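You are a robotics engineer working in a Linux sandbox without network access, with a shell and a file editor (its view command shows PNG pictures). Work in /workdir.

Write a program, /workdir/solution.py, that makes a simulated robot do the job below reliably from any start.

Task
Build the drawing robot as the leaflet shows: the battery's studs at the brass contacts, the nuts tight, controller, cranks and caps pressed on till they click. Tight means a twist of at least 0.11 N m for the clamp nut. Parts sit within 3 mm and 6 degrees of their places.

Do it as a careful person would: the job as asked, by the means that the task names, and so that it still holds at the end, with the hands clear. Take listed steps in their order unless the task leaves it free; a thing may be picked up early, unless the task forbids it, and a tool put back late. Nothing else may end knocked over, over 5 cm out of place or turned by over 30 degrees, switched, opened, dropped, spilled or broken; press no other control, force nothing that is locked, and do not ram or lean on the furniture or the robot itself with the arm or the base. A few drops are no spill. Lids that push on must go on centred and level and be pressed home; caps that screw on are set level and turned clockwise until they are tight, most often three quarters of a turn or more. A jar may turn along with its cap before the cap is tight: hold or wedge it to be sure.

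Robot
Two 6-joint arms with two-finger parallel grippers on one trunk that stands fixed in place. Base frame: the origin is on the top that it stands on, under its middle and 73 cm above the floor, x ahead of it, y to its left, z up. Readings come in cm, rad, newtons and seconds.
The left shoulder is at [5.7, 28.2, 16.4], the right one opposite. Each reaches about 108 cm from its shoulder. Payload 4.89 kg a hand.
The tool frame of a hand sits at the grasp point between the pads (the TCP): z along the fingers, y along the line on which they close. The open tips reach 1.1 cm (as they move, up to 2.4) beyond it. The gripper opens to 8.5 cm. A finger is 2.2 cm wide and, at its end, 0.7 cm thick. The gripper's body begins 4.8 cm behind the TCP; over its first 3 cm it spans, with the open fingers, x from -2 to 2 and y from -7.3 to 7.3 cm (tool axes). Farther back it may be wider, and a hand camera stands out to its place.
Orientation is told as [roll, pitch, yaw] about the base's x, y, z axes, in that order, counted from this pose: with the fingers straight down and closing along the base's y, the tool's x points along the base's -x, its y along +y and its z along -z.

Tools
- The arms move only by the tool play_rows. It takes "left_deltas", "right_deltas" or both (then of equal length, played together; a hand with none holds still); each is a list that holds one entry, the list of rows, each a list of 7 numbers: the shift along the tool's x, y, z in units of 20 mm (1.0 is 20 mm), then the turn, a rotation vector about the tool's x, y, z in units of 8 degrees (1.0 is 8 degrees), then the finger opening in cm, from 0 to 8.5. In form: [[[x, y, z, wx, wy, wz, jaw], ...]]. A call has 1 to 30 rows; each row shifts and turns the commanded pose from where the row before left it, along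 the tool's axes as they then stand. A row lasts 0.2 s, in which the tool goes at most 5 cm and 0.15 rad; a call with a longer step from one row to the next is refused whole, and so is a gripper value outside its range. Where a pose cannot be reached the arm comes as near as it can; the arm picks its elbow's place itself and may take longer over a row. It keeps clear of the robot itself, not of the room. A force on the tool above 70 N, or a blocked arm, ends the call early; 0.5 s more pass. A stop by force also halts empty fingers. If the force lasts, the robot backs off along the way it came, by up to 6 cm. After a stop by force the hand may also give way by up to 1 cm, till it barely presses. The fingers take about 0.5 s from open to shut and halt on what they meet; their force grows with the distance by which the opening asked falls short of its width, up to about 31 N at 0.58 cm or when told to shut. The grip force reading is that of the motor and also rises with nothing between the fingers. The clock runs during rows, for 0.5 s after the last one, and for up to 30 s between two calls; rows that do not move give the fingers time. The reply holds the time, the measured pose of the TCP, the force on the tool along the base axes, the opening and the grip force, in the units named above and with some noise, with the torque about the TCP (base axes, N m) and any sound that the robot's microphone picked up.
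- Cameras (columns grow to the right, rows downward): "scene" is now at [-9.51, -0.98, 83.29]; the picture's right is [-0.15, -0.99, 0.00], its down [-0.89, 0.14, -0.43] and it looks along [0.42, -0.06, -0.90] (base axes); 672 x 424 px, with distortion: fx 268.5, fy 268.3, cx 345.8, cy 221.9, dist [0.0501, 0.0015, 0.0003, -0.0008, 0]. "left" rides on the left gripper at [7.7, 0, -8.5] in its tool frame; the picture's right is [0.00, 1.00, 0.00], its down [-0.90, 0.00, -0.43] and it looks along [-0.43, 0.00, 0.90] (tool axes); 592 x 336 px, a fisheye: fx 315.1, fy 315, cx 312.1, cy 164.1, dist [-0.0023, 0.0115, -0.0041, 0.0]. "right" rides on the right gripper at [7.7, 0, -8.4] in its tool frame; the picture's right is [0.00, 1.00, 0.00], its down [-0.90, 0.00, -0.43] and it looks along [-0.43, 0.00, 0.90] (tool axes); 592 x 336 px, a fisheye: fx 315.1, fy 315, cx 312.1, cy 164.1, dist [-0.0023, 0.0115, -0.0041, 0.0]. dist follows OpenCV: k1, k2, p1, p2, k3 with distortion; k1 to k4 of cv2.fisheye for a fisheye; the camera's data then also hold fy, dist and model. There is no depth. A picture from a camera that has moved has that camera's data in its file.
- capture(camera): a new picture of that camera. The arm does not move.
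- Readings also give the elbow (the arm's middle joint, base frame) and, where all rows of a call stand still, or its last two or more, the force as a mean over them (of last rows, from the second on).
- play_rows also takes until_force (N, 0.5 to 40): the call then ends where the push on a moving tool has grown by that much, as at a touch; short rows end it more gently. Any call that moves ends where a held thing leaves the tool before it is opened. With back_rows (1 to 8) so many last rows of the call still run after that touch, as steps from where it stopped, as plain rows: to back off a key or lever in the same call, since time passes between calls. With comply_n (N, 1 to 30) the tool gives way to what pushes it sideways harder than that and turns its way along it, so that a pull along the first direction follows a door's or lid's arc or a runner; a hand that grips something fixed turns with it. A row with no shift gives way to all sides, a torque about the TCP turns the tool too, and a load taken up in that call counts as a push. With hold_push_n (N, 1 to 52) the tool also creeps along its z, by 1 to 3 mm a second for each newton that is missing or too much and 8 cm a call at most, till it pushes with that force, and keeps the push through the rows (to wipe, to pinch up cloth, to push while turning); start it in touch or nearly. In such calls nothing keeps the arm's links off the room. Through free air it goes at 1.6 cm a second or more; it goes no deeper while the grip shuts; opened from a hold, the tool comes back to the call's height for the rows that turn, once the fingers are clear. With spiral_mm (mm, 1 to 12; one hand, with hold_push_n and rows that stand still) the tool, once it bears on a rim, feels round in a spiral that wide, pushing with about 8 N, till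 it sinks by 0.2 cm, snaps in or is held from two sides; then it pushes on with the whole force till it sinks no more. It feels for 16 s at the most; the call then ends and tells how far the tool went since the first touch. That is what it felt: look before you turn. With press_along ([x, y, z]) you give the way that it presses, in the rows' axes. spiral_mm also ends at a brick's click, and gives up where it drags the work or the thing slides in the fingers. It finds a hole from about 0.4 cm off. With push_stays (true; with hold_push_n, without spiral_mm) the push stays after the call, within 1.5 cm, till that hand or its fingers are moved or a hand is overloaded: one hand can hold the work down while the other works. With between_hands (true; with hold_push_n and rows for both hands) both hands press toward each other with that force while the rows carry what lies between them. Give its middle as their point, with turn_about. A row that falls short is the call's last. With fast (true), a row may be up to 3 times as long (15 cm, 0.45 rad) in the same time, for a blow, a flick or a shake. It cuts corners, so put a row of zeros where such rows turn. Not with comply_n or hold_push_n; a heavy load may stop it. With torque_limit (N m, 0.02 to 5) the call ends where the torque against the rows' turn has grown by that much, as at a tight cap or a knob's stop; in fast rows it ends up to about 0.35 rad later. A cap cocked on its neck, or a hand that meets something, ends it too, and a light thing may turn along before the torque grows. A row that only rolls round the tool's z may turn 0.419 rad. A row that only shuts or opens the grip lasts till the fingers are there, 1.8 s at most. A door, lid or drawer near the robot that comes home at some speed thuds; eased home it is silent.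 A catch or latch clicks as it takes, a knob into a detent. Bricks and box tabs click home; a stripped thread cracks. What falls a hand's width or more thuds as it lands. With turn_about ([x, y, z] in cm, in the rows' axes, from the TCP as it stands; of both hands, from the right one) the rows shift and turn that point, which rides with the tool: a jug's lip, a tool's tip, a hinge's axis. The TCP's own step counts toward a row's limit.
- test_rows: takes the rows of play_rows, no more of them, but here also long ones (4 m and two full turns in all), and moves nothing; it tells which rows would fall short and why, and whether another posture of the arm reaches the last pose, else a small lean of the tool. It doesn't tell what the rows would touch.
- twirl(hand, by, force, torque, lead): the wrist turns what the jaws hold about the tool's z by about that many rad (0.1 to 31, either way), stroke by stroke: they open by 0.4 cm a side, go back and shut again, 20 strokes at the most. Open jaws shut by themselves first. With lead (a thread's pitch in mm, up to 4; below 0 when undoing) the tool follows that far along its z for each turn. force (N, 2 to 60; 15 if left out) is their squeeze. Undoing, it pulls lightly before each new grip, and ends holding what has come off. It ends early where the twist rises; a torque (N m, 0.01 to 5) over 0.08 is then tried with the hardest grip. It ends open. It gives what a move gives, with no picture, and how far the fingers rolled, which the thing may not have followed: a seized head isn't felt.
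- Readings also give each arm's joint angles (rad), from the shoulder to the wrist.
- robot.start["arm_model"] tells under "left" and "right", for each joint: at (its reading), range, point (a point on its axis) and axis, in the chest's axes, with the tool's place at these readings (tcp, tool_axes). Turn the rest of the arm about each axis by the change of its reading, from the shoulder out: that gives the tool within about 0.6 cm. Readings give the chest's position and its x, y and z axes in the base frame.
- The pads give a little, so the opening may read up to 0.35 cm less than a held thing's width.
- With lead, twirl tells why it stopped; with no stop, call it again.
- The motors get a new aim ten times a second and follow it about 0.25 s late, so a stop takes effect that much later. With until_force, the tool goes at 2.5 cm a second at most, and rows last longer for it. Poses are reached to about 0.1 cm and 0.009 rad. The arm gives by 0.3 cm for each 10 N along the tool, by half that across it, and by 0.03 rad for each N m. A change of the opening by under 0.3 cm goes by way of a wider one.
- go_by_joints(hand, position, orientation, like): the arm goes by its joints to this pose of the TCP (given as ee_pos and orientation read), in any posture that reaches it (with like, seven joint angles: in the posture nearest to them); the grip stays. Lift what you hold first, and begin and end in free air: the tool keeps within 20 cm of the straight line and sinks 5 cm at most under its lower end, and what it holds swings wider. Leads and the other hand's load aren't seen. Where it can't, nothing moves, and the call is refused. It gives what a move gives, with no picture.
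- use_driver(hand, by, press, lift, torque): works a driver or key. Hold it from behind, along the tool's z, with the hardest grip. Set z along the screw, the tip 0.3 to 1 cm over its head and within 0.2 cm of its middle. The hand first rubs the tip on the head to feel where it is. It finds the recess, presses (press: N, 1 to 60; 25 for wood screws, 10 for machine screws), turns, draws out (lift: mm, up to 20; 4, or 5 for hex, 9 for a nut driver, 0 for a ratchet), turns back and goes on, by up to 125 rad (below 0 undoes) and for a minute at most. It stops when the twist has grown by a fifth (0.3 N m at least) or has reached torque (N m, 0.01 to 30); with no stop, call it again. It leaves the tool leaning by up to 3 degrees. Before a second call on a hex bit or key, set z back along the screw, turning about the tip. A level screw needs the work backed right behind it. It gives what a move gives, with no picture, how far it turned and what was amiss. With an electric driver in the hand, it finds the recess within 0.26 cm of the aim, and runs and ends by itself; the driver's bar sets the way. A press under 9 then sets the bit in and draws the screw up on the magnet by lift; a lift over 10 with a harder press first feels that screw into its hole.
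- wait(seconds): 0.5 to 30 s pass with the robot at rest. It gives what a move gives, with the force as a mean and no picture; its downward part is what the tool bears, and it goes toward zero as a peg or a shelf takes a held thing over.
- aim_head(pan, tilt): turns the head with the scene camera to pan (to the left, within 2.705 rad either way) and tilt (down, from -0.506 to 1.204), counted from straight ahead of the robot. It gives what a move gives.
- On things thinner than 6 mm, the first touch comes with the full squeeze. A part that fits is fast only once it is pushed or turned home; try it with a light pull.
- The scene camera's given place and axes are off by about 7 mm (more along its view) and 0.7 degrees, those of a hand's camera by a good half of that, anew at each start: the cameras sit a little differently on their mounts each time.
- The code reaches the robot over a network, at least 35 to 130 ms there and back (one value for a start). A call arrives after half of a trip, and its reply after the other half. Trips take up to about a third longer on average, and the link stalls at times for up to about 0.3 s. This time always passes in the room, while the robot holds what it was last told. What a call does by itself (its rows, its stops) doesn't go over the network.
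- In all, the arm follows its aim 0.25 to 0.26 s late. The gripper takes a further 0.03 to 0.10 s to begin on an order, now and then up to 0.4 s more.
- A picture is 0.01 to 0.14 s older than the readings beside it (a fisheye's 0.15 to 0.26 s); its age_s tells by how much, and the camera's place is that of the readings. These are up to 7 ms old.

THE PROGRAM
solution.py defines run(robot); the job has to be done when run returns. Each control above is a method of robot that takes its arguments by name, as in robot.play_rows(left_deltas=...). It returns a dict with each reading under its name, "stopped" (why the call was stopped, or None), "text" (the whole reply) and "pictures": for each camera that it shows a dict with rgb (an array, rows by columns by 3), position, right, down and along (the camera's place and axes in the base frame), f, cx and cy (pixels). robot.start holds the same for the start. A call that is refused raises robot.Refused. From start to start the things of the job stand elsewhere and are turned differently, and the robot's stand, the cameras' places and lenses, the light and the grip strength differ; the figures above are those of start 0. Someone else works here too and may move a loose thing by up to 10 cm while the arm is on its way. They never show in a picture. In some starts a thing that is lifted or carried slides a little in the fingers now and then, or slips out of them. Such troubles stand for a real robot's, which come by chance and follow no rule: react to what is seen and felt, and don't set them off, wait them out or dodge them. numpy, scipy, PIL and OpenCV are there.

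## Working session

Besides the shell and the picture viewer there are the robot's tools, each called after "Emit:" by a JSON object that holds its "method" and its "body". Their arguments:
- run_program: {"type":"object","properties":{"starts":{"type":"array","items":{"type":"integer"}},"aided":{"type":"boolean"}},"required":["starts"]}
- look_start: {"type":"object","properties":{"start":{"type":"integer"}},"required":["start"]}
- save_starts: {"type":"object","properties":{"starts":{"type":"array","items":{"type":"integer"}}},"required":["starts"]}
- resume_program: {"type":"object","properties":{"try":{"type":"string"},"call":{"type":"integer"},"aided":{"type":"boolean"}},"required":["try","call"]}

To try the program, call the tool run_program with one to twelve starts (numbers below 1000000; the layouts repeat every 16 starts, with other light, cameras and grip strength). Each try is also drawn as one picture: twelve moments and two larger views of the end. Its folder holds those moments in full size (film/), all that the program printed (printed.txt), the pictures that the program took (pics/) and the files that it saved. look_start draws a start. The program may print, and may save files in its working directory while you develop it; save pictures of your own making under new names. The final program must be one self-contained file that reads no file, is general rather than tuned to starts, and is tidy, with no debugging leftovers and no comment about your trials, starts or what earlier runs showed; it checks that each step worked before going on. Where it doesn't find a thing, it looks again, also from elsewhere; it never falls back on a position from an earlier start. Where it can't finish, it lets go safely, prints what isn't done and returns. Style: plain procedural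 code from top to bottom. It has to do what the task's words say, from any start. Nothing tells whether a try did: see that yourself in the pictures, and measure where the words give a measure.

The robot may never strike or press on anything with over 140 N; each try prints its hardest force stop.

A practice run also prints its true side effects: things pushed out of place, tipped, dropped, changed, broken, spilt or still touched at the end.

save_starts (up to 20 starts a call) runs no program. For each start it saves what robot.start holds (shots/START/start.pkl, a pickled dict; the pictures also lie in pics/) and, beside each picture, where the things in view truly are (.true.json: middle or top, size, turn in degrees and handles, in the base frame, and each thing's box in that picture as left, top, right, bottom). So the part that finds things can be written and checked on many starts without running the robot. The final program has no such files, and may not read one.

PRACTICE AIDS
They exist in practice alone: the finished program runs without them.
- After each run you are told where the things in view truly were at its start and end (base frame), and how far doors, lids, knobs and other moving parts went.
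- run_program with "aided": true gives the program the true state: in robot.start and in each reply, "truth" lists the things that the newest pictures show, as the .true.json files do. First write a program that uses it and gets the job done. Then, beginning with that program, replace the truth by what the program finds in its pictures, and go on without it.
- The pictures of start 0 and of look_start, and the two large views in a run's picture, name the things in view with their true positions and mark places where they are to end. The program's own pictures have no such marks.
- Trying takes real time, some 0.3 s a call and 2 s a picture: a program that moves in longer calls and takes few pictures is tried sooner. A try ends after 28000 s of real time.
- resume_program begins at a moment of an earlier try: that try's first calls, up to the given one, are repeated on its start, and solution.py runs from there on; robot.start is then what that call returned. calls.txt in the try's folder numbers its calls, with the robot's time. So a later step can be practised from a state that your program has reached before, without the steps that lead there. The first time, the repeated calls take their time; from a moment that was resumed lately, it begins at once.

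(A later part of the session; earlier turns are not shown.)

```bash
cd /workdir; ls; wc -l src/*; cat src/p1_head.py
```

```text
dev
pics
runs
shots
solution.py
src
start0
   13 src/build.py
   18 src/exp1.py
   20 src/exp2.py
  193 src/p1_head.py
  329 src/p2_vision.py
  234 src/p3_arm.py
  467 src/p4_job.py
   57 src/p5_dev.py
 1331 total
"""Builds the drawing robot from its kit with one arm, guided by the hand camera and by touch.

Lengths are in cm and poses are 4x4 matrices in the robot's base frame. A step that cannot be
finished raises RuntimeError, which run() turns into a safe stop and a report.
"""
from itertools import islice
from types import SimpleNamespace

import cv2
import numpy as np
from numpy.linalg import inv, norm
from scipy.spatial.transform import Rotation

S = SimpleNamespace()  # the robot, its latest readings and what is known about the kit


# ---------------------------------------------------------------- geometry

UP = np.array([0.0, 0.0, 1.0])
DOWN = np.diag([-1.0, 1.0, -1.0])


def rx(a):
    return np.array([[1, 0, 0], [0, np.cos(a), -np.sin(a)], [0, np.sin(a), np.cos(a)]])


def ry(a):
    return np.array([[np.cos(a), 0, np.sin(a)], [0, 1, 0], [-np.sin(a), 0, np.cos(a)]])


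def rz(a):
    return np.array([[np.cos(a), -np.sin(a), 0], [np.sin(a), np.cos(a), 0], [0, 0, 1]])


def wrap(a):
    return (a + np.pi) % (2 * np.pi) - np.pi


def pose(R=np.eye(3), p=(0, 0, 0)):
    M = np.eye(4)
    M[:3, :3], M[:3, 3] = R, p
    return M


def flat(x, y, z, yaw=0.0):
    return pose(rz(yaw), (x, y, z))


def small_move(v):
    return pose(Rotation.from_rotvec(v[3:]).as_matrix(), v[:3])


def shifted(M, d):
    return pose(M[:3, :3], M[:3, 3] + d)


def apply(M, X):
    return np.asarray(X, float) @ M[:3, :3].T + M[:3, 3]


def rotvec(R):
    return Rotation.from_matrix(R).as_rotvec()


def yaw_of(M):
    return np.arctan2(M[1, 0], M[0, 0])


def gap(A, B):
    return norm(A[:2, 3] - B[:2, 3])


# ---------------------------------------------------------------- the kit's shapes

# OTHER is any colour not named here. Borders with METAL or FINGER are too unsteady to measure by.
OTHER, MAT, WOOD, BLACK, BLUE, ORANGE, RED, YELLOW, PURPLE, GREEN, WHITE, METAL, FINGER, BRIGHT = range(14)
HUES = {  # hue, its tolerance, least and most saturation
    MAT: (140, 30, 0.12, 0.45), WOOD: (44, 22, 0.12, 0.52), BLUE: (220, 22, 0.42, 2), ORANGE: (30, 15, 0.56, 2),
    RED: (1, 14, 0.45, 2), YELLOW: (58, 13, 0.42, 2), PURPLE: (272, 26, 0.28, 2), GREEN: (132, 22, 0.47, 2),
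}
MAT_RGB = np.array([0.425, 0.55, 0.467])
MAT_HALF = np.array([38.0, 15.0])
MAT_TOP = 0.9
PLATE_TOP = 1.78
CRANK = 5.5
LINK = 11.5


def box(colour, x, y, z0, z1, a, b, hole=(0, 0)):
    return [colour, 0, x, y, z0, z1, a, b, *hole]


def rod(colour, x, y, z0, z1, r, hole=0):
    return [colour, 1, x, y, z0, z1, r, r, hole, hole]


def servo_shape(c):
    return [box(c, 0, 0, 0.6, 3.56, 0.96, 1.97), box(BLACK, 0, 0, 0, 0.6, 0.96, 1.97),
            box(c, 0, 0, 2.76, 2.93, 0.94, 2.64), rod(c, 0, -1, 3.56, 3.95, 0.85),
            box(METAL, 0, 0, 0.7, 2.3, 0.97, 1.4), rod(METAL, 0, -1, 3.95, 4.8, 0.33)]


def crank_shape(c, pin):
    return [box(c, 0, 0, 0, 1, 0.85, 0.85), box(c, CRANK / 2, 0, 0.05, 0.94, CRANK / 2, 0.675),
            rod(c, CRANK, 0, 0.05, 0.94, 0.88), rod(METAL, CRANK, 0, 0.94, pin, 0.26)]


def link_shape(c):
    return [rod(c, 0, 0, 0, 0.99, 0.9, 0.32), rod(c, LINK, 0, 0, 0.99, 1.35, 0.85),
            box(c, 5.5, 0, 0.06, 0.88, 4.9, 0.585)]


def finger_reach(opening):
    return 2.42 - 5.7 * (1 - np.sqrt(1 - ((opening / 2 - 0.6) / 5.7) ** 2))


def gripper_shape(opening):
    y, tip = opening / 2, finger_reach(opening)
    return ([box(FINGER, 0, s * (y + 0.45), tip - 4.2, tip + 0.1, 1.25, 0.55) for s in (-1, 1)]
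            + [box(FINGER, 0, s * (y + 1.1), -8, tip - 2.6, 1.4, 1.15) for s in (-1, 1)]
            + [box(FINGER, 0, s * (y / 2 + 3), -8, tip - 4.6, 2, 2.4) for s in (-1, 1)]
            + [box(FINGER, 0, 0, -8, -4.6, 2.2, 4)])


# Each thing is a list of solids; the first one has its main colour. The base's origin is on top of its plate.
SHAPES = {
    'base': [box(WOOD, 0, 0, MAT_TOP - PLATE_TOP, 0, 9.44, 9.44), box(BLACK, 0, -5.59, 0, 0.42, 3.03, 3.03, (2.75, 2.75)),
             box(BLACK, 6.6, -5.19, 0, 0.72, 1.64, 2.78, (1.355, 2.505)), box(BLACK, -6.6, -5.19, 0, 0.58, 0.5, 1.3),
             box(BLUE, -3, 6.01, 0, 1.2, 1.345, 2.345, (1.06, 2.06)), box(ORANGE, 3, 6.01, 0, 1.2, 1.345, 2.345, (1.06, 2.06)),
             box(METAL, 6.6, -2.65, 0, 1.45, 1.1, 0.15)]
            + [rod(METAL, x, 7.25, z0, z1, r) for x in (-6.1, 6.1) for z0, z1, r in ((0, 3.55, 0.66), (3.55, 5.32, 0.26))]
            + [box(METAL, x, y, -0.88, -0.05, 1.4, 1.4) for x in (-9, 9) for y in (-9, 9)],
    'mat': [box(MAT, 0, 0, -MAT_TOP, 0, *MAT_HALF)],
    'tile': [box(WHITE, 0, 0, 0, 1.18, 2.65, 2.65)],
    'battery': [box(GREEN, 0, -0.17, 0, 1.6, 1.25, 2.2), box(METAL, 0, 2.23, 0.45, 1.25, 1.0, 0.2)],
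    'controller': [box(PURPLE, 0, 0, 1.1, 1.17, 1.3, 2.3), box(BLACK, 0, 0, 0, 1.1, 1.3, 2.3),
                   box(METAL, 0, 0.4, 1.17, 1.4, 0.6, 0.6), box(METAL, 0, -1.8, 1.17, 1.7, 0.55, 0.45)],
    'orange servo': servo_shape(ORANGE), 'blue servo': servo_shape(BLUE),
    'bar': [box(BLACK, 0, 0, 0, 0.99, 7.1, 0.885)],
    'first nut': [rod(RED, 0, 0, 0, 1.37, 1.1)], 'second nut': [rod(RED, 0, 0, 0, 1.37, 1.1)],
    'orange crank': crank_shape(ORANGE, 3.9), 'blue crank': crank_shape(BLUE, 2.9),
    'spacer': [rod(YELLOW, 0, 0, 0, 1, 0.9, 0.32)],
    'carriage': [rod(WHITE, 0, 0, 0, 0.42, 1.69, 0.53), rod(WHITE, 0, 0, 0.42, 3.8, 1.25, 0.53),
                 rod(WHITE, 0, 0, 3.8, 5.72, 0.8, 0.53), rod(WHITE, 0, 0, 5.72, 5.97, 0.68, 0.53)],
    'blue link': link_shape(BLUE), 'orange link': link_shape(ORANGE),
    'pen': [rod(PURPLE, 0, 0, 1, 8.6, 0.5), rod(WHITE, 0, 0, 8.6, 9.4, 0.5), rod(METAL, 0, 0, 0, 1, 0.4)],
    'pen stand': [rod(OTHER, 0, 0, 0, 3, 1.3, 0.55)],
    'orange cap': [rod(ORANGE, 0, 0, 0, 1.11, 0.795)], 'blue cap': [rod(BLUE, 0, 0, 0, 1.11, 0.795)],
}

# grip: the point between the finger tips; across: the turns of the tool that close it on flat sides (none for a
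# round part); alike: how many turns leave the part the same; marked: where its last solid, which tells its ends apart, sits.
PARTS = {name: SimpleNamespace(grip=np.array(grip, float), width=width, across=np.radians(across), alike=alike, marked=marked)
         for name, grip, width, across, alike, marked in (
             ('tile', (0, 0, 0.55), 5.4, (0, 90, 180, 270), 4, None),
             ('battery', (0, -0.17, 0.8), 2.6, (90, 270), 1, 'side'),
             ('controller', (0, 0, 0.2), 2.6, (90, 270), 1, 'top'),
             ('orange servo', (0, -0.3, 1.9), 2.0, (90, 270), 1, 'top'),
             ('blue servo', (0, -0.3, 1.9), 2.0, (90, 270), 1, 'top'),
             ('bar', (0, 0, 0.15), 1.8, (0, 180), 2, None),
             ('first nut', (0, 0, 0.35), 2.3, (), 0, None),
             ('second nut', (0, 0, 0.35), 2.3, (), 0, None),
             ('orange crank', (2.15, 0, 0.15), 1.4, (0, 180), 1, 'side'),
             ('blue crank', (2.15, 0, 0.15), 1.4, (0, 180), 1, 'side'),
             ('spacer', (0, 0, 0.2), 1.8, (), 0, None),
             ('carriage', (0, 0, 1.8), 2.5, (), 0, None),
             ('blue link', (6.2, 0, 0.12), 1.2, (0, 180), 1, None),
             ('orange link', (6.2, 0, 0.12), 1.2, (0, 180), 1, None),
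             ('pen', (0, 0, 6.4), 1.0, (), 0, None),
             ('orange cap', (0, 0, 0.25), 1.6, (), 0, None),
             ('blue cap', (0, 0, 0.25), 1.6, (), 0, None))}


def shape_of(name, M):
    """A thing's solids at pose M: a pen that stands upright on the mat is in its stand."""
    in_stand = name == 'pen' and M[2, 2] > 0.95 and M[2, 3] < MAT_TOP + 0.5
    return SHAPES[name] + SHAPES['pen stand'] * bool(in_stand)


def corners(solids):
    return np.array([(x + i * a, y + j * b, z) for _, _, x, y, z0, z1, a, b, _, _ in solids
                     for i in (-1, 1) for j in (-1, 1) for z in (z0, z1)])


def distance_to(solids, M, points):
    """How far each point is from a thing, counting the space under the thing as part of it."""
    X, s = apply(inv(M), points)[:, None], np.array(solids, float)
    out = np.abs(X[..., :2] - s[:, 2:4])
    aside = np.where(s[:, 1] > 0, norm(out, axis=2) - s[:, 6], norm(np.maximum(out - s[:, 6:8], 0), axis=2))
    above = X[..., 2] - s[:, 5]
    return np.where(aside > 0, np.hypot(aside, np.maximum(above, 0)), above).min(1)
```

```bash
cd /workdir; cat src/p4_job.py
```

```text
# ---------------------------------------------------------------- getting to know the kit

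def set_base(M):
    S.world['base'], S.world['mat'] = M, shifted(M, (MAT_TOP - PLATE_TOP) * UP)


def locate_kit():
    """Finds the base in the head camera's picture, and looks about if it is not in it."""
    pan, tilt = S.reply['head pan, tilt']
    picture = S.reply['pictures']['scene']
    for d_pan, d_tilt in ((0, 0), (0, -0.12), (-0.2, 0), (0.2, 0)):
        if d_pan or d_tilt:
            S.robot.aim_head(pan=pan + d_pan, tilt=tilt + d_tilt)
            picture = S.robot.capture(camera='scene')['pictures']['scene']
        M = find_base(make_view(picture), (45, 0), 45)
        if M is not None:
            return set_base(M)
    raise RuntimeError('the base plate is not in sight')


def choose_arm():
    """The arm in front of the leaflet works; the other one folds its hand out of the way."""
    model = S.reply['arm_model']['right']
    S.foot, S.limits = np.add(model['point'][0], S.reply['chest position']), np.array(model['range'])[JOINTS]
    S.hand, idle = sorted(('left', 'right'), key=lambda hand: apply(inv(S.world['base']) @ mirror(hand), S.foot)[1])
    start = joints(idle)
    ends = [arm_at(idle, start + (FOLDED - start) * t)[1] for t in np.linspace(0, 1, 11)]
    play([M for A, B in zip(ends, ends[1:]) for M in line(A, B)], idle)
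    head_post = np.c_[np.linspace((0, 0, 0), (-8, 0, 80), 17), np.full(17, 3.5)]
    S.rest_of_robot = np.vstack([arm_balls(idle, joints(idle)), head_post])


def fit_base(views, guess):
    for _ in range(2):
        guess, share = fit(views, 'base', guess, (1, 1, 0, 0, 0, 0.05), (14, 8, 5, 3, 2), (0.4,) * 3 + (0.01,) * 3)
        set_base(guess)
    note('calib', share, guess[:2, 3], np.degrees(yaw_of(guess)), S.mount[:3, 3], rotvec(S.mount[:3, :3]))  #D
    return share


def calibrate():
    """Looks at the base from all round and from both ends of the mat, to learn its exact pose and how the camera
    sits on the hand. Returns the pictures of the mat's ends."""
    views, centre = [], S.world['base'][:3, 3]
    outward = np.degrees(np.arctan2(*(centre - apply(mirror(S.hand), S.foot))[1::-1]))
    sweep = np.array([-135, -70, 0, 70, 135]) * (1 if S.hand == 'left' else -1) * (1 if joints()[5] > 0 else -1)
    for bearing in outward + sweep:
        view = look_at(centre, 21, (70,), (bearing,)) or look_at(centre, 23, (70,), (bearing - 25, bearing + 25))
        guess = view and (S.world['base'] if views else find_base(view, centre[:2], 4))
        if guess is not None:
            views.append(view)
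            fit_base(views, guess)
    ends = [view for point in survey_points()[:2] for view in [look_at(point, 33) or look_at(point, 26)] if view]
    if len(views) < 3 or fit_base(views + ends, S.world['base']) < 0.5:
        raise RuntimeError('the base plate could not be measured')
    return ends


def survey_points():
    near_side = np.sign(apply(inv(S.world['mat']), tool()[:3, 3])[0])
    spots = [(24, -1), (-24, -1), (-14, 0), (-28, -8), (-28, 7), (14, 0), (28, 7), (28, -8), (0, -10)]
    return [apply(S.world['mat'], (x * near_side, y, 0)) for x, y in spots]


def spot_parts(views, names):
    """Enters the best match for each of these parts into the world, the large parts first."""
    for name in sorted(names, key=lambda name: -np.ptp(corners(SHAPES[name]), axis=0).max()):
        found = [f for view in views for f in find_part(view, name) if f[0] > 1.2]
        if found:
            S.world[name] = max(found, key=lambda f: f[0])[1]
            note('spot', name, [round(float(f[0]), 2) for f in found], in_kit(S.world[name]))  #D


def survey(names, first=()):
    """Looks over the mat, spot by spot, until these parts are found."""
    for point in list(first) + survey_points():
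        missing = [name for name in names if name not in S.world]
        if not missing:
            return
        view = look_at(point, 33) or look_at(point, 26)
        if view is not None:
            spot_parts([view], missing)


# ---------------------------------------------------------------- where each part belongs

def pin(colour):
    """The foot of a crank's pin."""
    return apply(S.world[f'{colour} crank'], (CRANK, 0, 1.0))


def place_of(name):
    """The pose in which a part is fitted, and how high above it the part can first touch something."""
    base, colour = S.world['base'], name.split()[0]
    side = 1 if colour in ('orange', 'second') else -1
    if name in ('tile', 'battery', 'controller', 'bar'):
        x, y, z, lead = {'tile': (0, -5.59, 0, 0.45), 'battery': (6.6, -5.19, 0, 1.45),
                         'controller': (-6.6, -5.19, 0, 0.6), 'bar': (0, 7.25, 3.62, 1.72)}[name]
        return base @ flat(x, y, z), lead
    if 'servo' in name:
        return base @ flat(3 * side, 6.01, 0), 1.2
    if 'nut' in name:
        return base @ flat(6.1 * side, 7.25, 4.62), 0.72
    if 'crank' in name:
        shaft = apply(inv(base) @ S.world[f'{colour} servo'], (0, -1, 4.0))
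        return base @ flat(*shaft, np.radians(-90 + 65 * side)), 0.85
    if name == 'spacer':
        return flat(*pin('orange')), 2.9
    if name == 'carriage':
        a, b = pin('blue'), pin('orange')
        half = (b - a)[:2] / 2
        middle = a[:2] + half + np.array([half[1], -half[0]]) * np.sqrt(LINK ** 2 / (half @ half) - 1)
        return flat(*middle, PLATE_TOP + 1.2), 0.1
    if 'link' in name:
        eye, neck = pin(colour) + UP * (colour == 'orange'), S.world['carriage'][:3, 3]
        way = (neck - eye)[:2]
        return flat(*(neck[:2] - way * LINK / norm(way)), eye[2], np.arctan2(way[1], way[0])), 2.3
    if name == 'pen':
        return flat(*S.world['carriage'][:3, 3]), 6.0
    return flat(*(pin(colour) + UP * (2 if colour == 'orange' else 1))), 0.9


def turns_of(name):
    """The turns about the vertical that leave a part the same."""
    count = PARTS[name].alike or 24
    return wrap(np.arange(count) * 2 * np.pi / count)


def placings(name, G):
    """The poses in which a part, gripped at pose G, can be put in its place, best first."""
    part, (goal, lead), options = PARTS[name], place_of(name), []
    for turn in turns_of(name):
        P = goal @ flat(0, 0, 0, turn)
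        q = joints_for(P @ inv(G))
        if q is not None and abs(q[5]) < 2.85:
            space = room(apply(P @ inv(G), hand_points(part.width + 0.6)), [name])
            cost = 2 * abs(turn) if part.alike else 0.3 * np.abs(q - joints()).max()
            options += [(cost + 3 * max(0, 1 - space), P)] * bool(space > 0.03)
    for _, P in sorted(options, key=lambda o: o[0]):
        if all(reachable(shifted(P @ inv(G), UP * z)) is not None for z in (0, lead + 7)):
            yield P


# ---------------------------------------------------------------- picking up

def held_pose():
    return tool() @ S.grip


def holding():
    """Whether the part is still between the fingers."""
    if S.held and reading('opening') < PARTS[S.held].width - 0.5:
        note('!!!! LOST', S.held, reading('opening'), in_kit(held_pose()))  #D
        S.last_seen, S.held = held_pose()[:3, 3], None
    return S.held is not None


def grasps(name, P):
    """Ways to grip a part at pose P, best first: the tool's pose, and whether the part can be fitted with that grip."""
    part, options = PARTS[name], []
    opening = min(part.width + 1.6, 8.5)
    leans = [(0, 0)] + [(s * a, 0) for a in (7, 12, 18, 25, 33) for s in (-1, 1)]
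    leans += [(0, s * a) for a in (6, 9, 13, 20) for s in (-1, 1) if part.alike]
    for yaw in yaw_of(P) + (part.across if part.alike else turns_of(name)):
        for pitch, roll in np.radians(leans):
            R = rz(yaw) @ DOWN @ ry(pitch) @ rx(roll)
            low = UP * (1.1 * abs(np.sin(pitch)) + (opening / 2 + 0.7) * abs(np.sin(roll)) * 0.8)
            M = pose(R, apply(P, part.grip) + low - R[:, 2] * finger_reach(part.width))
            q = joints_for(shifted(M, UP * (CARRY - MAT_TOP)))
            if q is not None:
                cost = 8 * abs(pitch) + 8 * abs(roll) + 5 * bool(roll) + 0.2 * np.abs(q - joints()).max() + 3 * max(0, 0.45 - q[2])
                options.append((cost, M, not roll, False))
    while options:
        options.sort(key=lambda o: -o[0])
        cost, M, direct, checked = options.pop()
        if checked:
            yield M, direct
        elif reachable(M) is not None and reachable(shifted(M, UP * (CARRY - MAT_TOP))) is not None:
            points = apply(M, hand_points(opening))
            space = room(points, [name, 'mat'])
            if space > 0.15 and points[20:, 2].min() > MAT_TOP + 0.3:
                fits = direct and next(placings(name, inv(M) @ P), None) is not None
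                options.append((cost + 2 * max(0, 1.5 - space) + 5 * (direct and not fits), M, fits, True))


def squared(name, G):
    """A part's pose in the tool's frame after the pads have centred it and turned it to lie flat on them."""
    part = PARTS[name]
    point, R = apply(G, part.grip), G[:3, :3]
    if part.alike:
        k = np.abs(R[1, :2]).argmax()
        R = R @ rz(np.arctan(R[1, 1] / R[1, 0]) if k == 0 else -np.arctan(R[1, 0] / R[1, 1]))
    return pose(R, point * [1, 0, 1] - R @ part.grip)


def measure_grip():
    """Measures how the part sits between the fingers. Returns whether it was seen there."""
    view, name = look(), S.held
    P = view.tool @ S.grip
    M, share = fit([view], name, P, (0.3, 0.3, 0.01, 0.002, 0.002, 0.02 * (PARTS[name].alike > 0)))
    F, share2 = fit([view], name, P, (0.3, 0.3, 0.3, 0.05, 0.05, 0.02 * (PARTS[name].alike > 0)))  #D
    d, f = inv(P) @ M, inv(P) @ F  #D
    note('grip', '%.2f' % share, (S.grip[:3, :3] @ d[:3, 3]).round(2), 'free %.2f' % share2, (S.grip[:3, :3] @ f[:3, 3]).round(2), (S.grip[:3, :3] @ rotvec(f[:3, :3])).round(2), truth_gap(name, M))  #D
    if share > 0.4:
        S.grip = inv(view.tool) @ M
    return share > 0.3


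def pick(name):
    """Takes a part from where it lies. Returns whether it can be fitted with the grip that it has."""
    part = PARTS[name]
    opening = min(part.width + 1.6, 8.5)
    for _ in range(8):
        survey([name], [S.last_seen] if S.last_seen is not None else [])
        if name not in S.world:
            raise RuntimeError(f'the {name} was not found')
        known = S.world[name]
        S.last_seen = known[:3, 3]
        for M, direct in islice(grasps(name, known), 25):
            if travel(shifted(M, UP * max(3, CARRY - known[2, 3])), min(opening + 1, 8.5), [shifted(M, -0.3 * UP)]):
                break
        else:
            raise RuntimeError(f'the {name} lies where the hand cannot grip it')
        note('grasp', name, direct, 'lean %.0f' % np.degrees(np.arccos(-M[2, 2])), 'dir %.0f' % np.degrees(yaw_of(inv(S.world['base']) @ M)))  #D
        view = look()
        P, share = measure(view, name, known)
        note('measured', share, in_kit(P), truth_gap(name, P))  #D
        if share < 0.45 or gap(P, known) > 0.6 or abs(wrap(yaw_of(P) - yaw_of(known))) > 0.1:
            del S.world[name]
            spot_parts([view], [name])
            continue
        S.world[name], S.jaw, M = P, opening, P @ inv(known) @ M
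        if not descend_to(M):
            note('!!!! blocked', tool()[2, 3] - M[2, 3])  #D
            continue
        settle(M, (0, 0, 2), 0.15)
        set_jaw(0)
        note('closed', reading('opening'), reading('grip_force'), reading('contact_force'))  #D
        if -0.45 < reading('opening') - part.width < 0.25:
            S.held, S.grip = name, squared(name, inv(tool()) @ S.world.pop(name))
            if measure_grip():
                if name == 'pen':
                    S.world['pen stand'] = P
                return direct
            S.held, S.world[name] = None, P
        set_jaw(opening)
    raise RuntimeError(f'the {name} could not be gripped')


def let_go():
    S.world[S.held], S.held = held_pose(), None
    set_jaw(reading('opening') + 0.6)
    play(line(tool(), raised(shifted(tool(), 3 * UP), S.jaw)))


def set_down(name):
    """Lays the held part on a free spot of the mat, from which it can be gripped straight."""
    body = edge_points(SHAPES[name], UP + 30, 1.0)[0]
    middle = pose(p=-body.mean(0) * [1, 1, 0])
    yaw = yaw_of(inv(S.world['mat']) @ held_pose())
    spots = [S.world['mat'] @ flat(x, y, 0, yaw + turn) @ middle for turn in np.radians((0, 30, -30, 90, -90))
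             for x in (-27, -22, -17, 17, 22, 27) for y in (-8, -4, 0, 4, 8)]
    for P in sorted(spots, key=lambda P: abs(norm(apply(mirror(S.hand), S.foot)[:2] - P[:2, 3]) - 55) + 9 * abs(wrap(yaw_of(P) - yaw_of(held_pose())))):
        M = P @ inv(S.grip)
        if room(apply(P, body), ['mat']) > 3 and room(apply(M, hand_points(8.5)), ['mat']) > 1 and reachable(M) is not None:
            if travel(raised(M, reading('opening')), None, [M]):
                lower(tool()[2, 3] - M[2, 3] + 0.5, 3)
                S.last_seen = P[:3, 3]
                let_go()
                S.world[name] = P
                return
            if not holding():
                return
    raise RuntimeError(f'there is no free spot for the {name}')


# ---------------------------------------------------------------- fitting

def height_over(goal):
    return held_pose()[2, 3] - goal[2, 3]


def feel_for_hole(force):
    """Lets the robot feel round for the hole and push the part in. Returns whether it sank or is held from the sides."""
    play([tool()] * 2, hold_push_n=force, spiral_mm=4, press_along=[float(v) for v in -tool()[2, :3]])
    return any(word in S.reply['text'] for word in ('it sank', 'snap', 'click'))


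def drop_in(goal, lead):
    """For parts that only have to slide into a frame or onto a pin."""
    lower(lead + 0.9, 3)
    status('touch', goal)  #D
    if height_over(goal) < 0.15:
        return True
    found = feel_for_hole(8)
    status('felt', goal)  #D
    if height_over(goal) > 0.15:
        lower(height_over(goal) + 0.3, 6, 0.25)
    return height_over(goal) < (max(0.2, min(0.45, lead - 0.3)) if found else 0.15)


def press_on(goal, lead):
    """For parts that click."""
    S.heard = ''
    lower(lead + 0.9, 3, 0.25)
    status('touch', goal)  #D
    for push in (lambda: lower(lead + 0.9, 11, 0.15), lambda: feel_for_hole(25), lambda: lower(lead + 1.5, 32, 0.15)):
        if 'snap' in S.heard:
            break
        push()
        status('pushed', goal)  #D
    if 'snap' not in S.heard:
        return False
    lower(lead + 0.6, 6, 0.2)
    status('home', goal)  #D
    return True


def screw_on(goal, lead):
    """Sets a nut on its stud and turns it until it is tight."""
    lower(lead + 0.9, 3, 0.25)
    status('touch', goal)  #D
    found = feel_for_hole(6)
    status('felt', goal)  #D
    if not found:
        return False
    shift(0.2 * UP); status('pull', goal); shift(-0.2 * UP); status('back', goal)  #D
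    turned = 0.0
    for _ in range(3):
        S.reply = S.robot.twirl(hand=S.hand, by=24.0, force=15, torque=0.25, lead=0.8)
        status('twirl', goal)  #D
        turned += float(S.reply['fingers rolled'])
        if 'twist' in S.reply['text'] or 'too hard' in S.reply['text']:
            break
    note('turned', turned)  #D
    return True


def hop_in(over, point, depth, turn=None):
    """Lowers the held part from a pose just over a peg or hole; while it lands on the rim, tries again a little aside."""
    ring = [r * np.array([np.cos(a), np.sin(a), 0]) for r, n in ((0, 2), (0.13, 6), (0.28, 10)) for a in np.arange(n) * 2.4]
    for miss in ring:
        settle(shifted(over, miss), point, 0.06)
        touched = lower(depth, 2.5, 0.15)
        note('  hop', miss.round(2), touched, (apply(tool(), point) - apply(over, point)).round(2), reading('contact_force'), reading('wrist_torque'))  #D
        if not holding():
            return False
        if not touched or apply(over, point)[2] - apply(tool(), point)[2] > depth - 0.15:
            return True
        shift(UP * (apply(over, point)[2] - apply(tool(), point)[2]))
    return False


def hang_link(goal, lead):
    """Tilts the link to put its large eye on the loose carriage first, and then its small eye on the pin."""
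    pin_top, neck_top = goal[2, 3] + 1.9, S.world['carriage'][2, 3] + 6
    to_large_eye, foot = pose(p=(LINK, 0, 0)), pin(S.held.split()[0])
    large, small = apply(S.grip, (LINK, 0, 0)), S.grip[:3, 3]

    def tilted(z_large, z_small):
        eye = shifted(goal @ to_large_eye, UP * (z_large - goal[2, 3]))
        return eye @ pose(ry((z_small - z_large) / LINK)) @ inv(to_large_eye) @ inv(S.grip)

    if not hop_in(tilted(neck_top + 0.3, pin_top + 1.2), large, 0.95):
        return False
    over = tilted(neck_top - 0.65, pin_top + 0.25)
    over = shifted(over, (foot - apply(over, small)) * [1, 1, 0])
    way = (apply(tool(), large) - foot)[:2]
    over = pose(p=foot) @ flat(0, 0, 0, wrap(np.arctan2(way[1], way[0]) - yaw_of(goal))) @ pose(p=-foot) @ over
    if not hop_in(over, small, 0.7):
        return False
    P = held_pose()
    level = flat(*P[:2, 3], goal[2, 3] + 0.9, yaw_of(P)) @ inv(S.grip)
    play(line(tool(), level, step=0.15), until_force=4)
    status('level', goal)  #D
    lower(height_over(goal) + 0.3, 4, 0.25)
    status('down', goal)  #D
    return True


def slide_pen_in(goal, lead):
    if not hop_in(tool(), S.grip[:3, 3], 2.0):
        return False
    play(line(tool(), shifted(tool(), -UP * (height_over(goal) + 0.4)), step=0.4), until_force=4, comply_n=2)
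    status('down', goal)  #D
    return height_over(goal) < 2.5


def fit_part(name):
    """Carries the held part to its place and fits it. Returns whether it went home."""
    lead = place_of(name)[1]
    for goal in islice(placings(name, S.grip), 8):
        M = goal @ inv(S.grip)
        if travel(raised(shifted(M, UP * (lead + 1.2)), PARTS[name].width), None, [M]) or not holding():
            break
    else:
        raise RuntimeError(f'the {name} cannot be brought to its place')
    checkpoint(name + ' over')  #D
    method = (screw_on if 'nut' in name else hang_link if 'link' in name else slide_pen_in if name == 'pen'
              else press_on if name == 'controller' or 'crank' in name or 'cap' in name else drop_in)
    for turn in (0, 0.012, -0.012):
        if not holding() or not measure_grip():
            return False
        M = shifted(goal @ flat(0, 0, 0, turn * (method is not hang_link)) @ inv(S.grip), UP * (lead + 0.35))
        if method is not hang_link:
            descend_to(M)
            settle(M, S.grip[:3, 3], 0.07)
        if method(goal, lead):
            return holding()
        note('!!!! not home')  #D
        play(line(tool(), shifted(M, 0.9 * UP)))
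    return False


def check_part(name):
    """Looks whether a part that was let go is in its place, and notes where exactly."""
    goal, was, views = place_of(name)[0], S.world[name], []
    guess = flat(*was[:2, 3], goal[2, 3], yaw_of(was))
    S.jaw = 5
    play([tool()] * 2)
    for bearings in (None, (0, 15, -15, 180), (90, 75, 105, 270)):
        view = look_at(guess[:3, 3] + 2 * UP, 17, (58,), np.degrees(yaw_of(tool())) + np.array(bearings) + 45) if bearings else look()
        views += [view] if view else []
        M, share = fit(views, name, guess, (0.3, 0.3, 0, 0, 0, 0.05 * (PARTS[name].alike > 0)))
        note('placed', name, '%.2f' % share, in_kit(M), 'goal', in_kit(goal), truth_gap(name, M))  #D
        if name in ('carriage', 'blue link'):
            S.world['carriage'], seen = fit(views, 'carriage', S.world['carriage'], (0.3, 0.3, 0, 0, 0, 0))
            note('  carriage', '%.2f' % seen, in_kit(S.world['carriage']), truth_gap('carriage', S.world['carriage']))  #D
        S.world[name] = M
        if share > 0.55 and name not in ('carriage', 'blue link'):
            break
    return share > 0.35 and gap(M, goal) < 0.45


def mount_part(name):
    for _ in range(5):
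        direct = pick(name)
        if direct and fit_part(name):
            let_go()
            if check_part(name):
                return
            raise RuntimeError(f'the {name} is not in its place')
        if holding():
            set_down(name)
    raise RuntimeError(f'the {name} could not be fitted')


def run(robot):
    S.robot, S.reply, S.mount, S.world, S.done = robot, robot.start, np.eye(4), {}, []
    S.hand, S.held, S.jaw, S.heard, S.last_seen = None, None, 8.5, '', None
    resumed = dev_begin()  #D
    if 'main_experiment' in globals(): return main_experiment()  #D
    try:
        if not resumed:  #D
            locate_kit()
            choose_arm()
            spot_parts(calibrate(), PARTS)
            survey(PARTS)
        for name in PARTS:
            if name in S.done: continue  #D
            checkpoint(name)  #D
            mount_part(name)
            S.done.append(name)
            if name == STOP_AFTER: break  #D
    except (RuntimeError, robot.Refused) as trouble:
        print('Stopped:', trouble)
    dev_end()  #D
```

```bash
cd /workdir; cat src/p3_arm.py src/p5_dev.py src/build.py
```

```text
# ---------------------------------------------------------------- the arms

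JOINTS = [0, 1, 3, 4, 5, 6]  # the readings hold a seventh joint that does not move
FLANGE = np.array([[-1.0, 0, 0], [0, 0, 1], [0, 1, 0]])
FOLDED = np.array([0.02, -0.68, 2.42, 2.5, 2.7, 0.0])  # the idle arm, with its hand drawn back from the mat
CAMERA = pose(np.array([[0, 1, 0], [-0.9033, 0, -0.429], [-0.429, 0, 0.9033]]).T, (7.7, 0, -8.5))
CARRY = 8.0  # the lowest height at which anything travels over the kit


def mirror(hand):
    """The left arm is the mirror image of the right one."""
    return np.diag([1.0, -1.0 if hand == 'left' else 1.0, 1.0, 1.0])


def arm_at(hand, q):
    """The corners of the arm from its foot to its wrist, and the tool's pose."""
    turret = rz(q[0])
    upper = turret @ ry(q[1])
    fore = upper @ ry(q[2])
    wrist = fore @ ry(-q[3])
    R = wrist @ rx(-q[4]) @ ry(q[5]) @ FLANGE
    side = turret[:, 1]
    points = np.cumsum([S.foot, 13.8 * side, 42.5 * upper[:, 2], -13.1 * side, 39.2 * fore[:, 2], 12.7 * side, 10 * wrist[:, 0]], axis=0)
    return apply(mirror(hand), points), mirror(hand) @ pose(R, points[-1] + 24.2 * R[:, 2]) @ mirror(hand)


def joints_for(M):
    """The working arm's joint angles for a tool pose, elbow up; None where it is out of reach."""
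    M = mirror(S.hand) @ M @ mirror(S.hand)
    c = M[:3, 3] - 24.2 * M[:3, 2] - S.foot
    if norm(c[:2]) < 14:
        return None
    q0 = wrap(np.arctan2(c[1], c[0]) - np.arcsin(13.4 / norm(c[:2])))
    c, R = rz(-q0) @ c, rz(-q0) @ M[:3, :3] @ FLANGE.T
    q4, pitch = np.arccos(np.clip(R[1, 1], -1, 1)), np.arctan2(-R[0, 1], -R[2, 1])
    roll = (ry(pitch) @ rx(-q4)).T @ R
    w = c - 10 * ry(pitch)[:, 0]
    bend = (w[0] ** 2 + w[2] ** 2 - 42.5 ** 2 - 39.2 ** 2) / (2 * 42.5 * 39.2)
    if abs(bend) > 1:
        return None
    q2 = np.arccos(bend)
    q1 = wrap(np.arctan2(w[0], w[2]) - np.arctan2(39.2 * np.sin(q2), 42.5 + 39.2 * bend))
    middle = S.limits[3].mean()
    q = np.array([q0, q1, q2, middle + wrap(q1 + q2 - pitch - middle), q4, np.arctan2(roll[0, 2], roll[0, 0])])
    inside = (q > S.limits[:, 0] + 0.06).all() and (q < S.limits[:, 1] - 0.06).all()
    return q if inside and q2 > 0.25 and 0.4 < q4 < 2.7 else None


def arm_balls(hand, q):
    """Balls (x, y, z, radius) around an arm: 11 for its foot and upper arm first, 13 for its wrist and hand last."""
    (foot, shoulder, elbow, bend, wrist0, wrist1, wrist2), M = arm_at(hand, q)
    side, out, z = (shoulder - foot) / 13.8, (wrist2 - wrist1) / 10, M[:3, 2]
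    eye = apply(M, (7.7, 0, -9.5))
    runs = [(foot, shoulder + 2 * side, 6.2, 3), (shoulder, elbow, 5.2, 8), (elbow + 2 * side, bend, 6, 3), (bend, wrist0, 4.2, 9),
            (wrist0 - side, wrist1, 4.3, 3), (wrist1 - out, wrist2, 4.3, 3), (wrist2 - 2 * z, wrist2 + 15 * z, 4.3, 5),
            (eye, eye, 3, 1), (apply(M, (0, -5, -4)), apply(M, (0, 5, -4)), 2.5, 3), (M[:3, 3], M[:3, 3], 3, 1)]
    return np.vstack([np.c_[np.linspace(a, b, n), np.full(n, r)] for a, b, r, n in runs])


def apart(A, B):
    return (norm(A[:, None, :3] - B[:, :3], axis=2) - A[:, None, 3] - B[:, 3]).min()


def reachable(M):
    """Joint angles for a pose that keeps the arm off the robot and off the leaflet and shelf behind the mat, or None."""
    q = joints_for(M)
    if q is None:
        return None
    balls = arm_balls(S.hand, q)
    _, back, height = apply(inv(S.world['mat']), balls[:, :3]).T
    if (back + balls[:, 3] > np.minimum(16 + 0.5 * height, 38)).any():
        return None
    return q if apart(balls, S.rest_of_robot) > 2.5 and apart(balls[:11], balls[-13:]) > 1 else None


def hand_points(opening):
    """Points on the underside of the fingers, the gripper and its camera."""
    y, tip = opening / 2, finger_reach(opening)
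    section = [(1.1, y, tip), (1.1, y + 0.7, tip), (1.1, y + 1.0, tip - 1.5), (1.2, y + 1.4, tip - 3), (1.8, y + 2.6, tip - 4.6),
               (2, y / 2 + 5.2, -4.8), (2, 2, -4.8), (4, 3, -7.8)]
    return np.array([(i * x, j * y, z) for x, y, z in section for i in (-1, -0.5, 0, 0.5, 1) for j in (-1, 1)]
                    + [(x, y, -6) for x in (5.5, 7.7, 9.9) for y in (-2.4, 0, 2.4)])


def room(points, but=()):
    """The least distance from the points to the known things on the mat."""
    return min(distance_to(shape_of(name, M), M, points).min() for name, M in S.world.items() if name not in but)


def moving_points(opening):
    """Points on the hand and on what it holds, in the tool's frame."""
    held = [apply(S.grip, edge_points(SHAPES[S.held], UP + 30, 1.0)[0])] if S.held else []
    return np.vstack([hand_points(opening)] + held)


# ---------------------------------------------------------------- moving

def reading(key, hand=None):
    return S.reply[f'{hand or S.hand}_{key}']


def tool(hand=None):
    return pose(Rotation.from_euler('xyz', reading('orientation', hand)).as_matrix() @ DOWN, reading('ee_pos', hand))


def joints(hand=None):
    return np.array(reading('joint angles', hand))[JOINTS]


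def rows_to(poses, hand=None):
    rows, now = [], tool(hand)
    for M in poses:
        step = inv(now) @ M
        rows.append([float(v) for v in (*step[:3, 3] / 2, *rotvec(step[:3, :3]) / np.radians(8), S.jaw if hand is None else 8.5)])
        now = M
    return rows


def play(poses, hand=None, **options):
    """Moves the tool through the poses. Returns whether the robot stopped on the way."""
    rows = rows_to(poses, hand)
    for first in range(0, len(rows), 30):
        S.reply = S.robot.play_rows(**{f'{hand or S.hand}_deltas': [rows[first:first + 30]]}, **options)
        S.heard += S.reply['text']
        if S.reply['stopped']:
            return True
    return False


def line(A, B, long_way=False, step=4.5):
    """Poses along a straight line, turning about the vertical the short way or the long way round."""
    D = B[:3, :3] @ A[:3, :3].T
    quat = Rotation.from_matrix(D).as_quat()
    twist = wrap(2 * np.arctan2(quat[2], quat[3]))
    swing, shift = rotvec(rz(-twist) @ D), B[:3, 3] - A[:3, 3]
    twist -= np.sign(twist) * 2 * np.pi * long_way
    n = int(max(norm(shift) / step, np.hypot(twist, norm(swing)) / 0.14)) + 1
    return [pose(rz(twist * t) @ Rotation.from_rotvec(swing * t).as_matrix() @ A[:3, :3], A[:3, 3] + shift * t)
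            for t in np.arange(1, n + 1) / n]


def shift(d, **options):
    return play(line(tool(), shifted(tool(), d)), **options)


def set_jaw(opening):
    S.jaw = float(np.clip(opening, 0, 8.5))
    play([tool()])


def raised(M, opening, height=CARRY):
    """The pose straight above M at which the hand and its load are at least this high."""
    return shifted(M, UP * max(0, height - apply(M, moving_points(opening))[:, 2].min()))


def route(goal, opening):
    """Poses that take the hand up, across and down to a goal in free air, as low as is safe; None where there is no way."""
    start, points = tool(), moving_points(opening)
    over_base = shifted(pose(start[:3, :3], S.world['base'][:3, 3]), 22 * UP)
    for height in np.arange(CARRY, CARRY + 13, 1.5):
        A, B = raised(start, opening, height), raised(goal, opening, height)
        up, down = (line(start, A) if A[2, 3] > start[2, 3] + 0.1 else []), (line(B, goal) if B[2, 3] > goal[2, 3] + 0.1 else [])
        for via, long_way in ((None, False), (None, True), (over_base, False), (over_base, True)):
            across = line(A, B, long_way) if via is None else line(A, via) + line(via, B, long_way)
            qs = [joints()] + [reachable(M) for M in up + across + down]
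            if any(q is None for q in qs[2:]) or np.abs(np.diff([q for q in qs if q is not None], axis=0)).max(initial=0) > 0.8:
                continue
            swept = [apply(M, points) for P, Q in zip([A] + across, across) for M in line(P, Q, step=1.0)]
            if room(np.vstack(swept), [S.held]) > 0.7:
                return up + across + down
    return None


def can_follow(poses):
    """Asks the robot whether its arm could follow these poses."""
    rows = rows_to(poses[::-(len(poses) // 30 + 1)][::-1])
    text = S.robot.test_rows(**{f'{S.hand}_deltas': [rows]})['text']
    if 'short' in text: note('   TEST', text[:200])  #D
    return 'short' not in text


def travel(goal, opening=None, then=()):
    """Goes to a pose in free air, if the poses that are to follow are in reach too. Returns whether it got there."""
    poses = route(goal, reading('opening') if opening is None else opening)
    if poses is None or not can_follow(poses + list(then)):
        return False
    S.jaw = S.jaw if opening is None else float(opening)
    play(poses + [goal])
    off = inv(goal) @ tool()
    return norm(off[:3, 3]) < 0.8 and norm(rotvec(off[:3, :3])) < 0.05


def settle(goal, point, within):
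    """Corrects the tool's pose until a point that rides with it is where the goal puts it."""
    for _ in range(6):
        off, turn = apply(goal, point) - apply(tool(), point), norm(rotvec(goal[:3, :3] @ tool()[:3, :3].T))
        if norm(off[:2]) < within and abs(off[2]) < 0.15 and turn < 0.009:
            break
        play(line(tool(), goal if turn > 0.007 else shifted(tool(), off)))


def lower(depth, force, step=0.5):
    """Goes straight down until the tool is pushed back with this force. Returns whether it was."""
    return play(line(tool(), shifted(tool(), -depth * UP), step=step), until_force=force)


def descend_to(M):
    """Goes across to the spot above a pose and down to it. Returns whether the way down was free."""
    above = shifted(M, UP * max(0, tool()[2, 3] - M[2, 3]))
    return not play(line(tool(), above) + line(above, M, step=0.5), until_force=4)


def look():
    view = make_view(S.robot.capture(camera=S.hand)['pictures'][S.hand], tool(), max(0, reading('opening')))
    logview(view)  #D
    return view


def look_at(point, distance, slants=(90, 75, 60), bearings=range(0, 360, 30)):
    """Takes a picture of a point from the nearest side that the arm can reach; None where it reaches none."""
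    options = []
    for slant in np.radians(slants):
        for bearing in np.radians(bearings):
            R = rz(bearing) @ ry(slant - np.pi / 2) @ DOWN @ rz(np.pi / 2)
            goal = pose(R, point - distance * R[:, 2]) @ inv(CAMERA)
            q = reachable(goal)
            if q is not None and raised(goal, 8.5)[2, 3] == goal[2, 3]:
                options.append((np.abs(q - joints()).max() - 4 * slant, goal))
    for _, goal in sorted(options, key=lambda o: o[0])[:4]:
        if travel(goal, 8.5):
            return look()
    return None




# ---- DEV
import pickle, base64
np.set_printoptions(precision=3, suppress=True, linewidth=200)
D = SimpleNamespace(calls=0, views=[], truth=None, log=open('log.txt', 'w'))
def note(*a):
    a = [round(float(x), 3) if isinstance(x, (float, np.floating)) else x for x in a]
    print('%d %.0fs' % (D.calls, S.reply['time_s']), *a, file=D.log, flush=True)
def in_kit(M):
    K = inv(S.world['base']) @ M
    return np.r_[K[:3, 3], np.degrees(yaw_of(K))].round(2)
def state():
    return {k: v for k, v in vars(S).items() if k not in ('robot', 'reply', 'heard')}
def logview(view):
    D.views.append(dict(call=D.calls, tool=view.tool, opening=view.opening, state=pickle.dumps(state()), truth=D.truth, time=S.reply['time_s']))
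    pickle.dump(D.views, open('views.pkl', 'wb'))
def checkpoint(tag):
    note('== CHECKPOINT', tag)
    pickle.dump(state(), open('cp_%d.pkl' % D.calls, 'wb'))
PLAIN = ('time_s', 'left', 'right', 'chest', 'head')
class Counting:
    def __init__(self, robot): self.r = robot; self.Refused = robot.Refused; self.start = robot.start
    def __getattr__(self, k):
        f = getattr(self.r, k)
        def call(**kw):
            r = f(**kw); D.calls += 1
            if r.get('truth'): D.truth = r['truth']
            extra = [l for l in r['text'].split('\n') if l and not l.startswith(PLAIN) and 'changed by as much' not in l and not l.startswith('truth')]
            if extra and k not in ('capture', 'test_rows'): note('   TEXT', k, ' | '.join(extra)[:400])
            return r
        return call
def dev_begin():
    S.robot = Counting(S.robot)
    if RESUME is None: return False
    D.calls = RESUME[0]
    vars(S).update(pickle.loads(base64.b64decode(RESUME[1])))
    return True
def status(tag, goal):
    d = inv(goal) @ held_pose()
    note('  ', tag, 'off', d[:3, 3].round(2), 'F', reading('contact_force'), 'T', reading('wrist_torque'), 'jaw', reading('opening'))
TRUTH_NAMES = {'tile': 'drawing tile', 'battery': 'block battery', 'controller': 'plotter controller', 'bar': 'servo bar', 'first nut': 'clamp nut', 'second nut': 'clamp nut',
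               'spacer': 'elbow spacer', 'carriage': 'pen carriage', 'pen': 'plotter pen', 'orange cap': 'orange elbow cap', 'blue cap': 'blue elbow cap'}
def truth_gap(name, M):
    if not D.truth: return ''
    body = corners(SHAPES[name]); c = apply(M, (body.min(0) + body.max(0)) / 2)
    ts = [t for t in D.truth if t['name'] == TRUTH_NAMES.get(name, name)]
    if not ts: return 'T-'
    t = min(ts, key=lambda t: norm(c - t['centre']))
    return 'T%s y%.0f t%s' % (np.round(t['centre'] - c, 1), t['yaw'], t['tilt'])
def dev_end():
    note('END', S.done)
    if D.truth:
        try:
            look_at(S.world['base'][:3, 3], 28)
            for t in D.truth: note('FINAL', t['name'], apply(inv(S.world['base']), t['centre']).round(2), round(t['yaw'] - np.degrees(yaw_of(S.world['base']))), 'tilt', t['tilt'])
        except Exception as e: note('final look failed', e)
import sys,base64,glob,re
# usage: build.py [final] [exp=exp1.py] [stop=name] [resume=runs/xxx:call]
a=dict(x.split('=',1) if '=' in x else (x,1) for x in sys.argv[1:])
s=''.join(open('/workdir/src/'+f).read() for f in ('p1_head.py','p2_vision.py','p3_arm.py','p4_job.py'))
if 'final' in a:
    s=''.join(l for l in s.splitlines(True) if not l.rstrip().endswith('#D'))
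else:
    s+=open('/workdir/src/p5_dev.py').read()+'STOP_AFTER=%r\n'%a.get('stop')
    if 'resume' in a:
        d,c=a['resume'].split(':'); s+='RESUME=(%s,%r)\n'%(c,base64.b64encode(open(f'/workdir/runs/{d}/cp_{c}.pkl','rb').read()))
    else: s+='RESUME=None\n'
    if 'exp' in a: s+=open('/workdir/src/'+a['exp']).read()
open('/workdir/solution.py','w').write(s); compile(s,'s','exec'); print(len(s.splitlines()),'lines')
```

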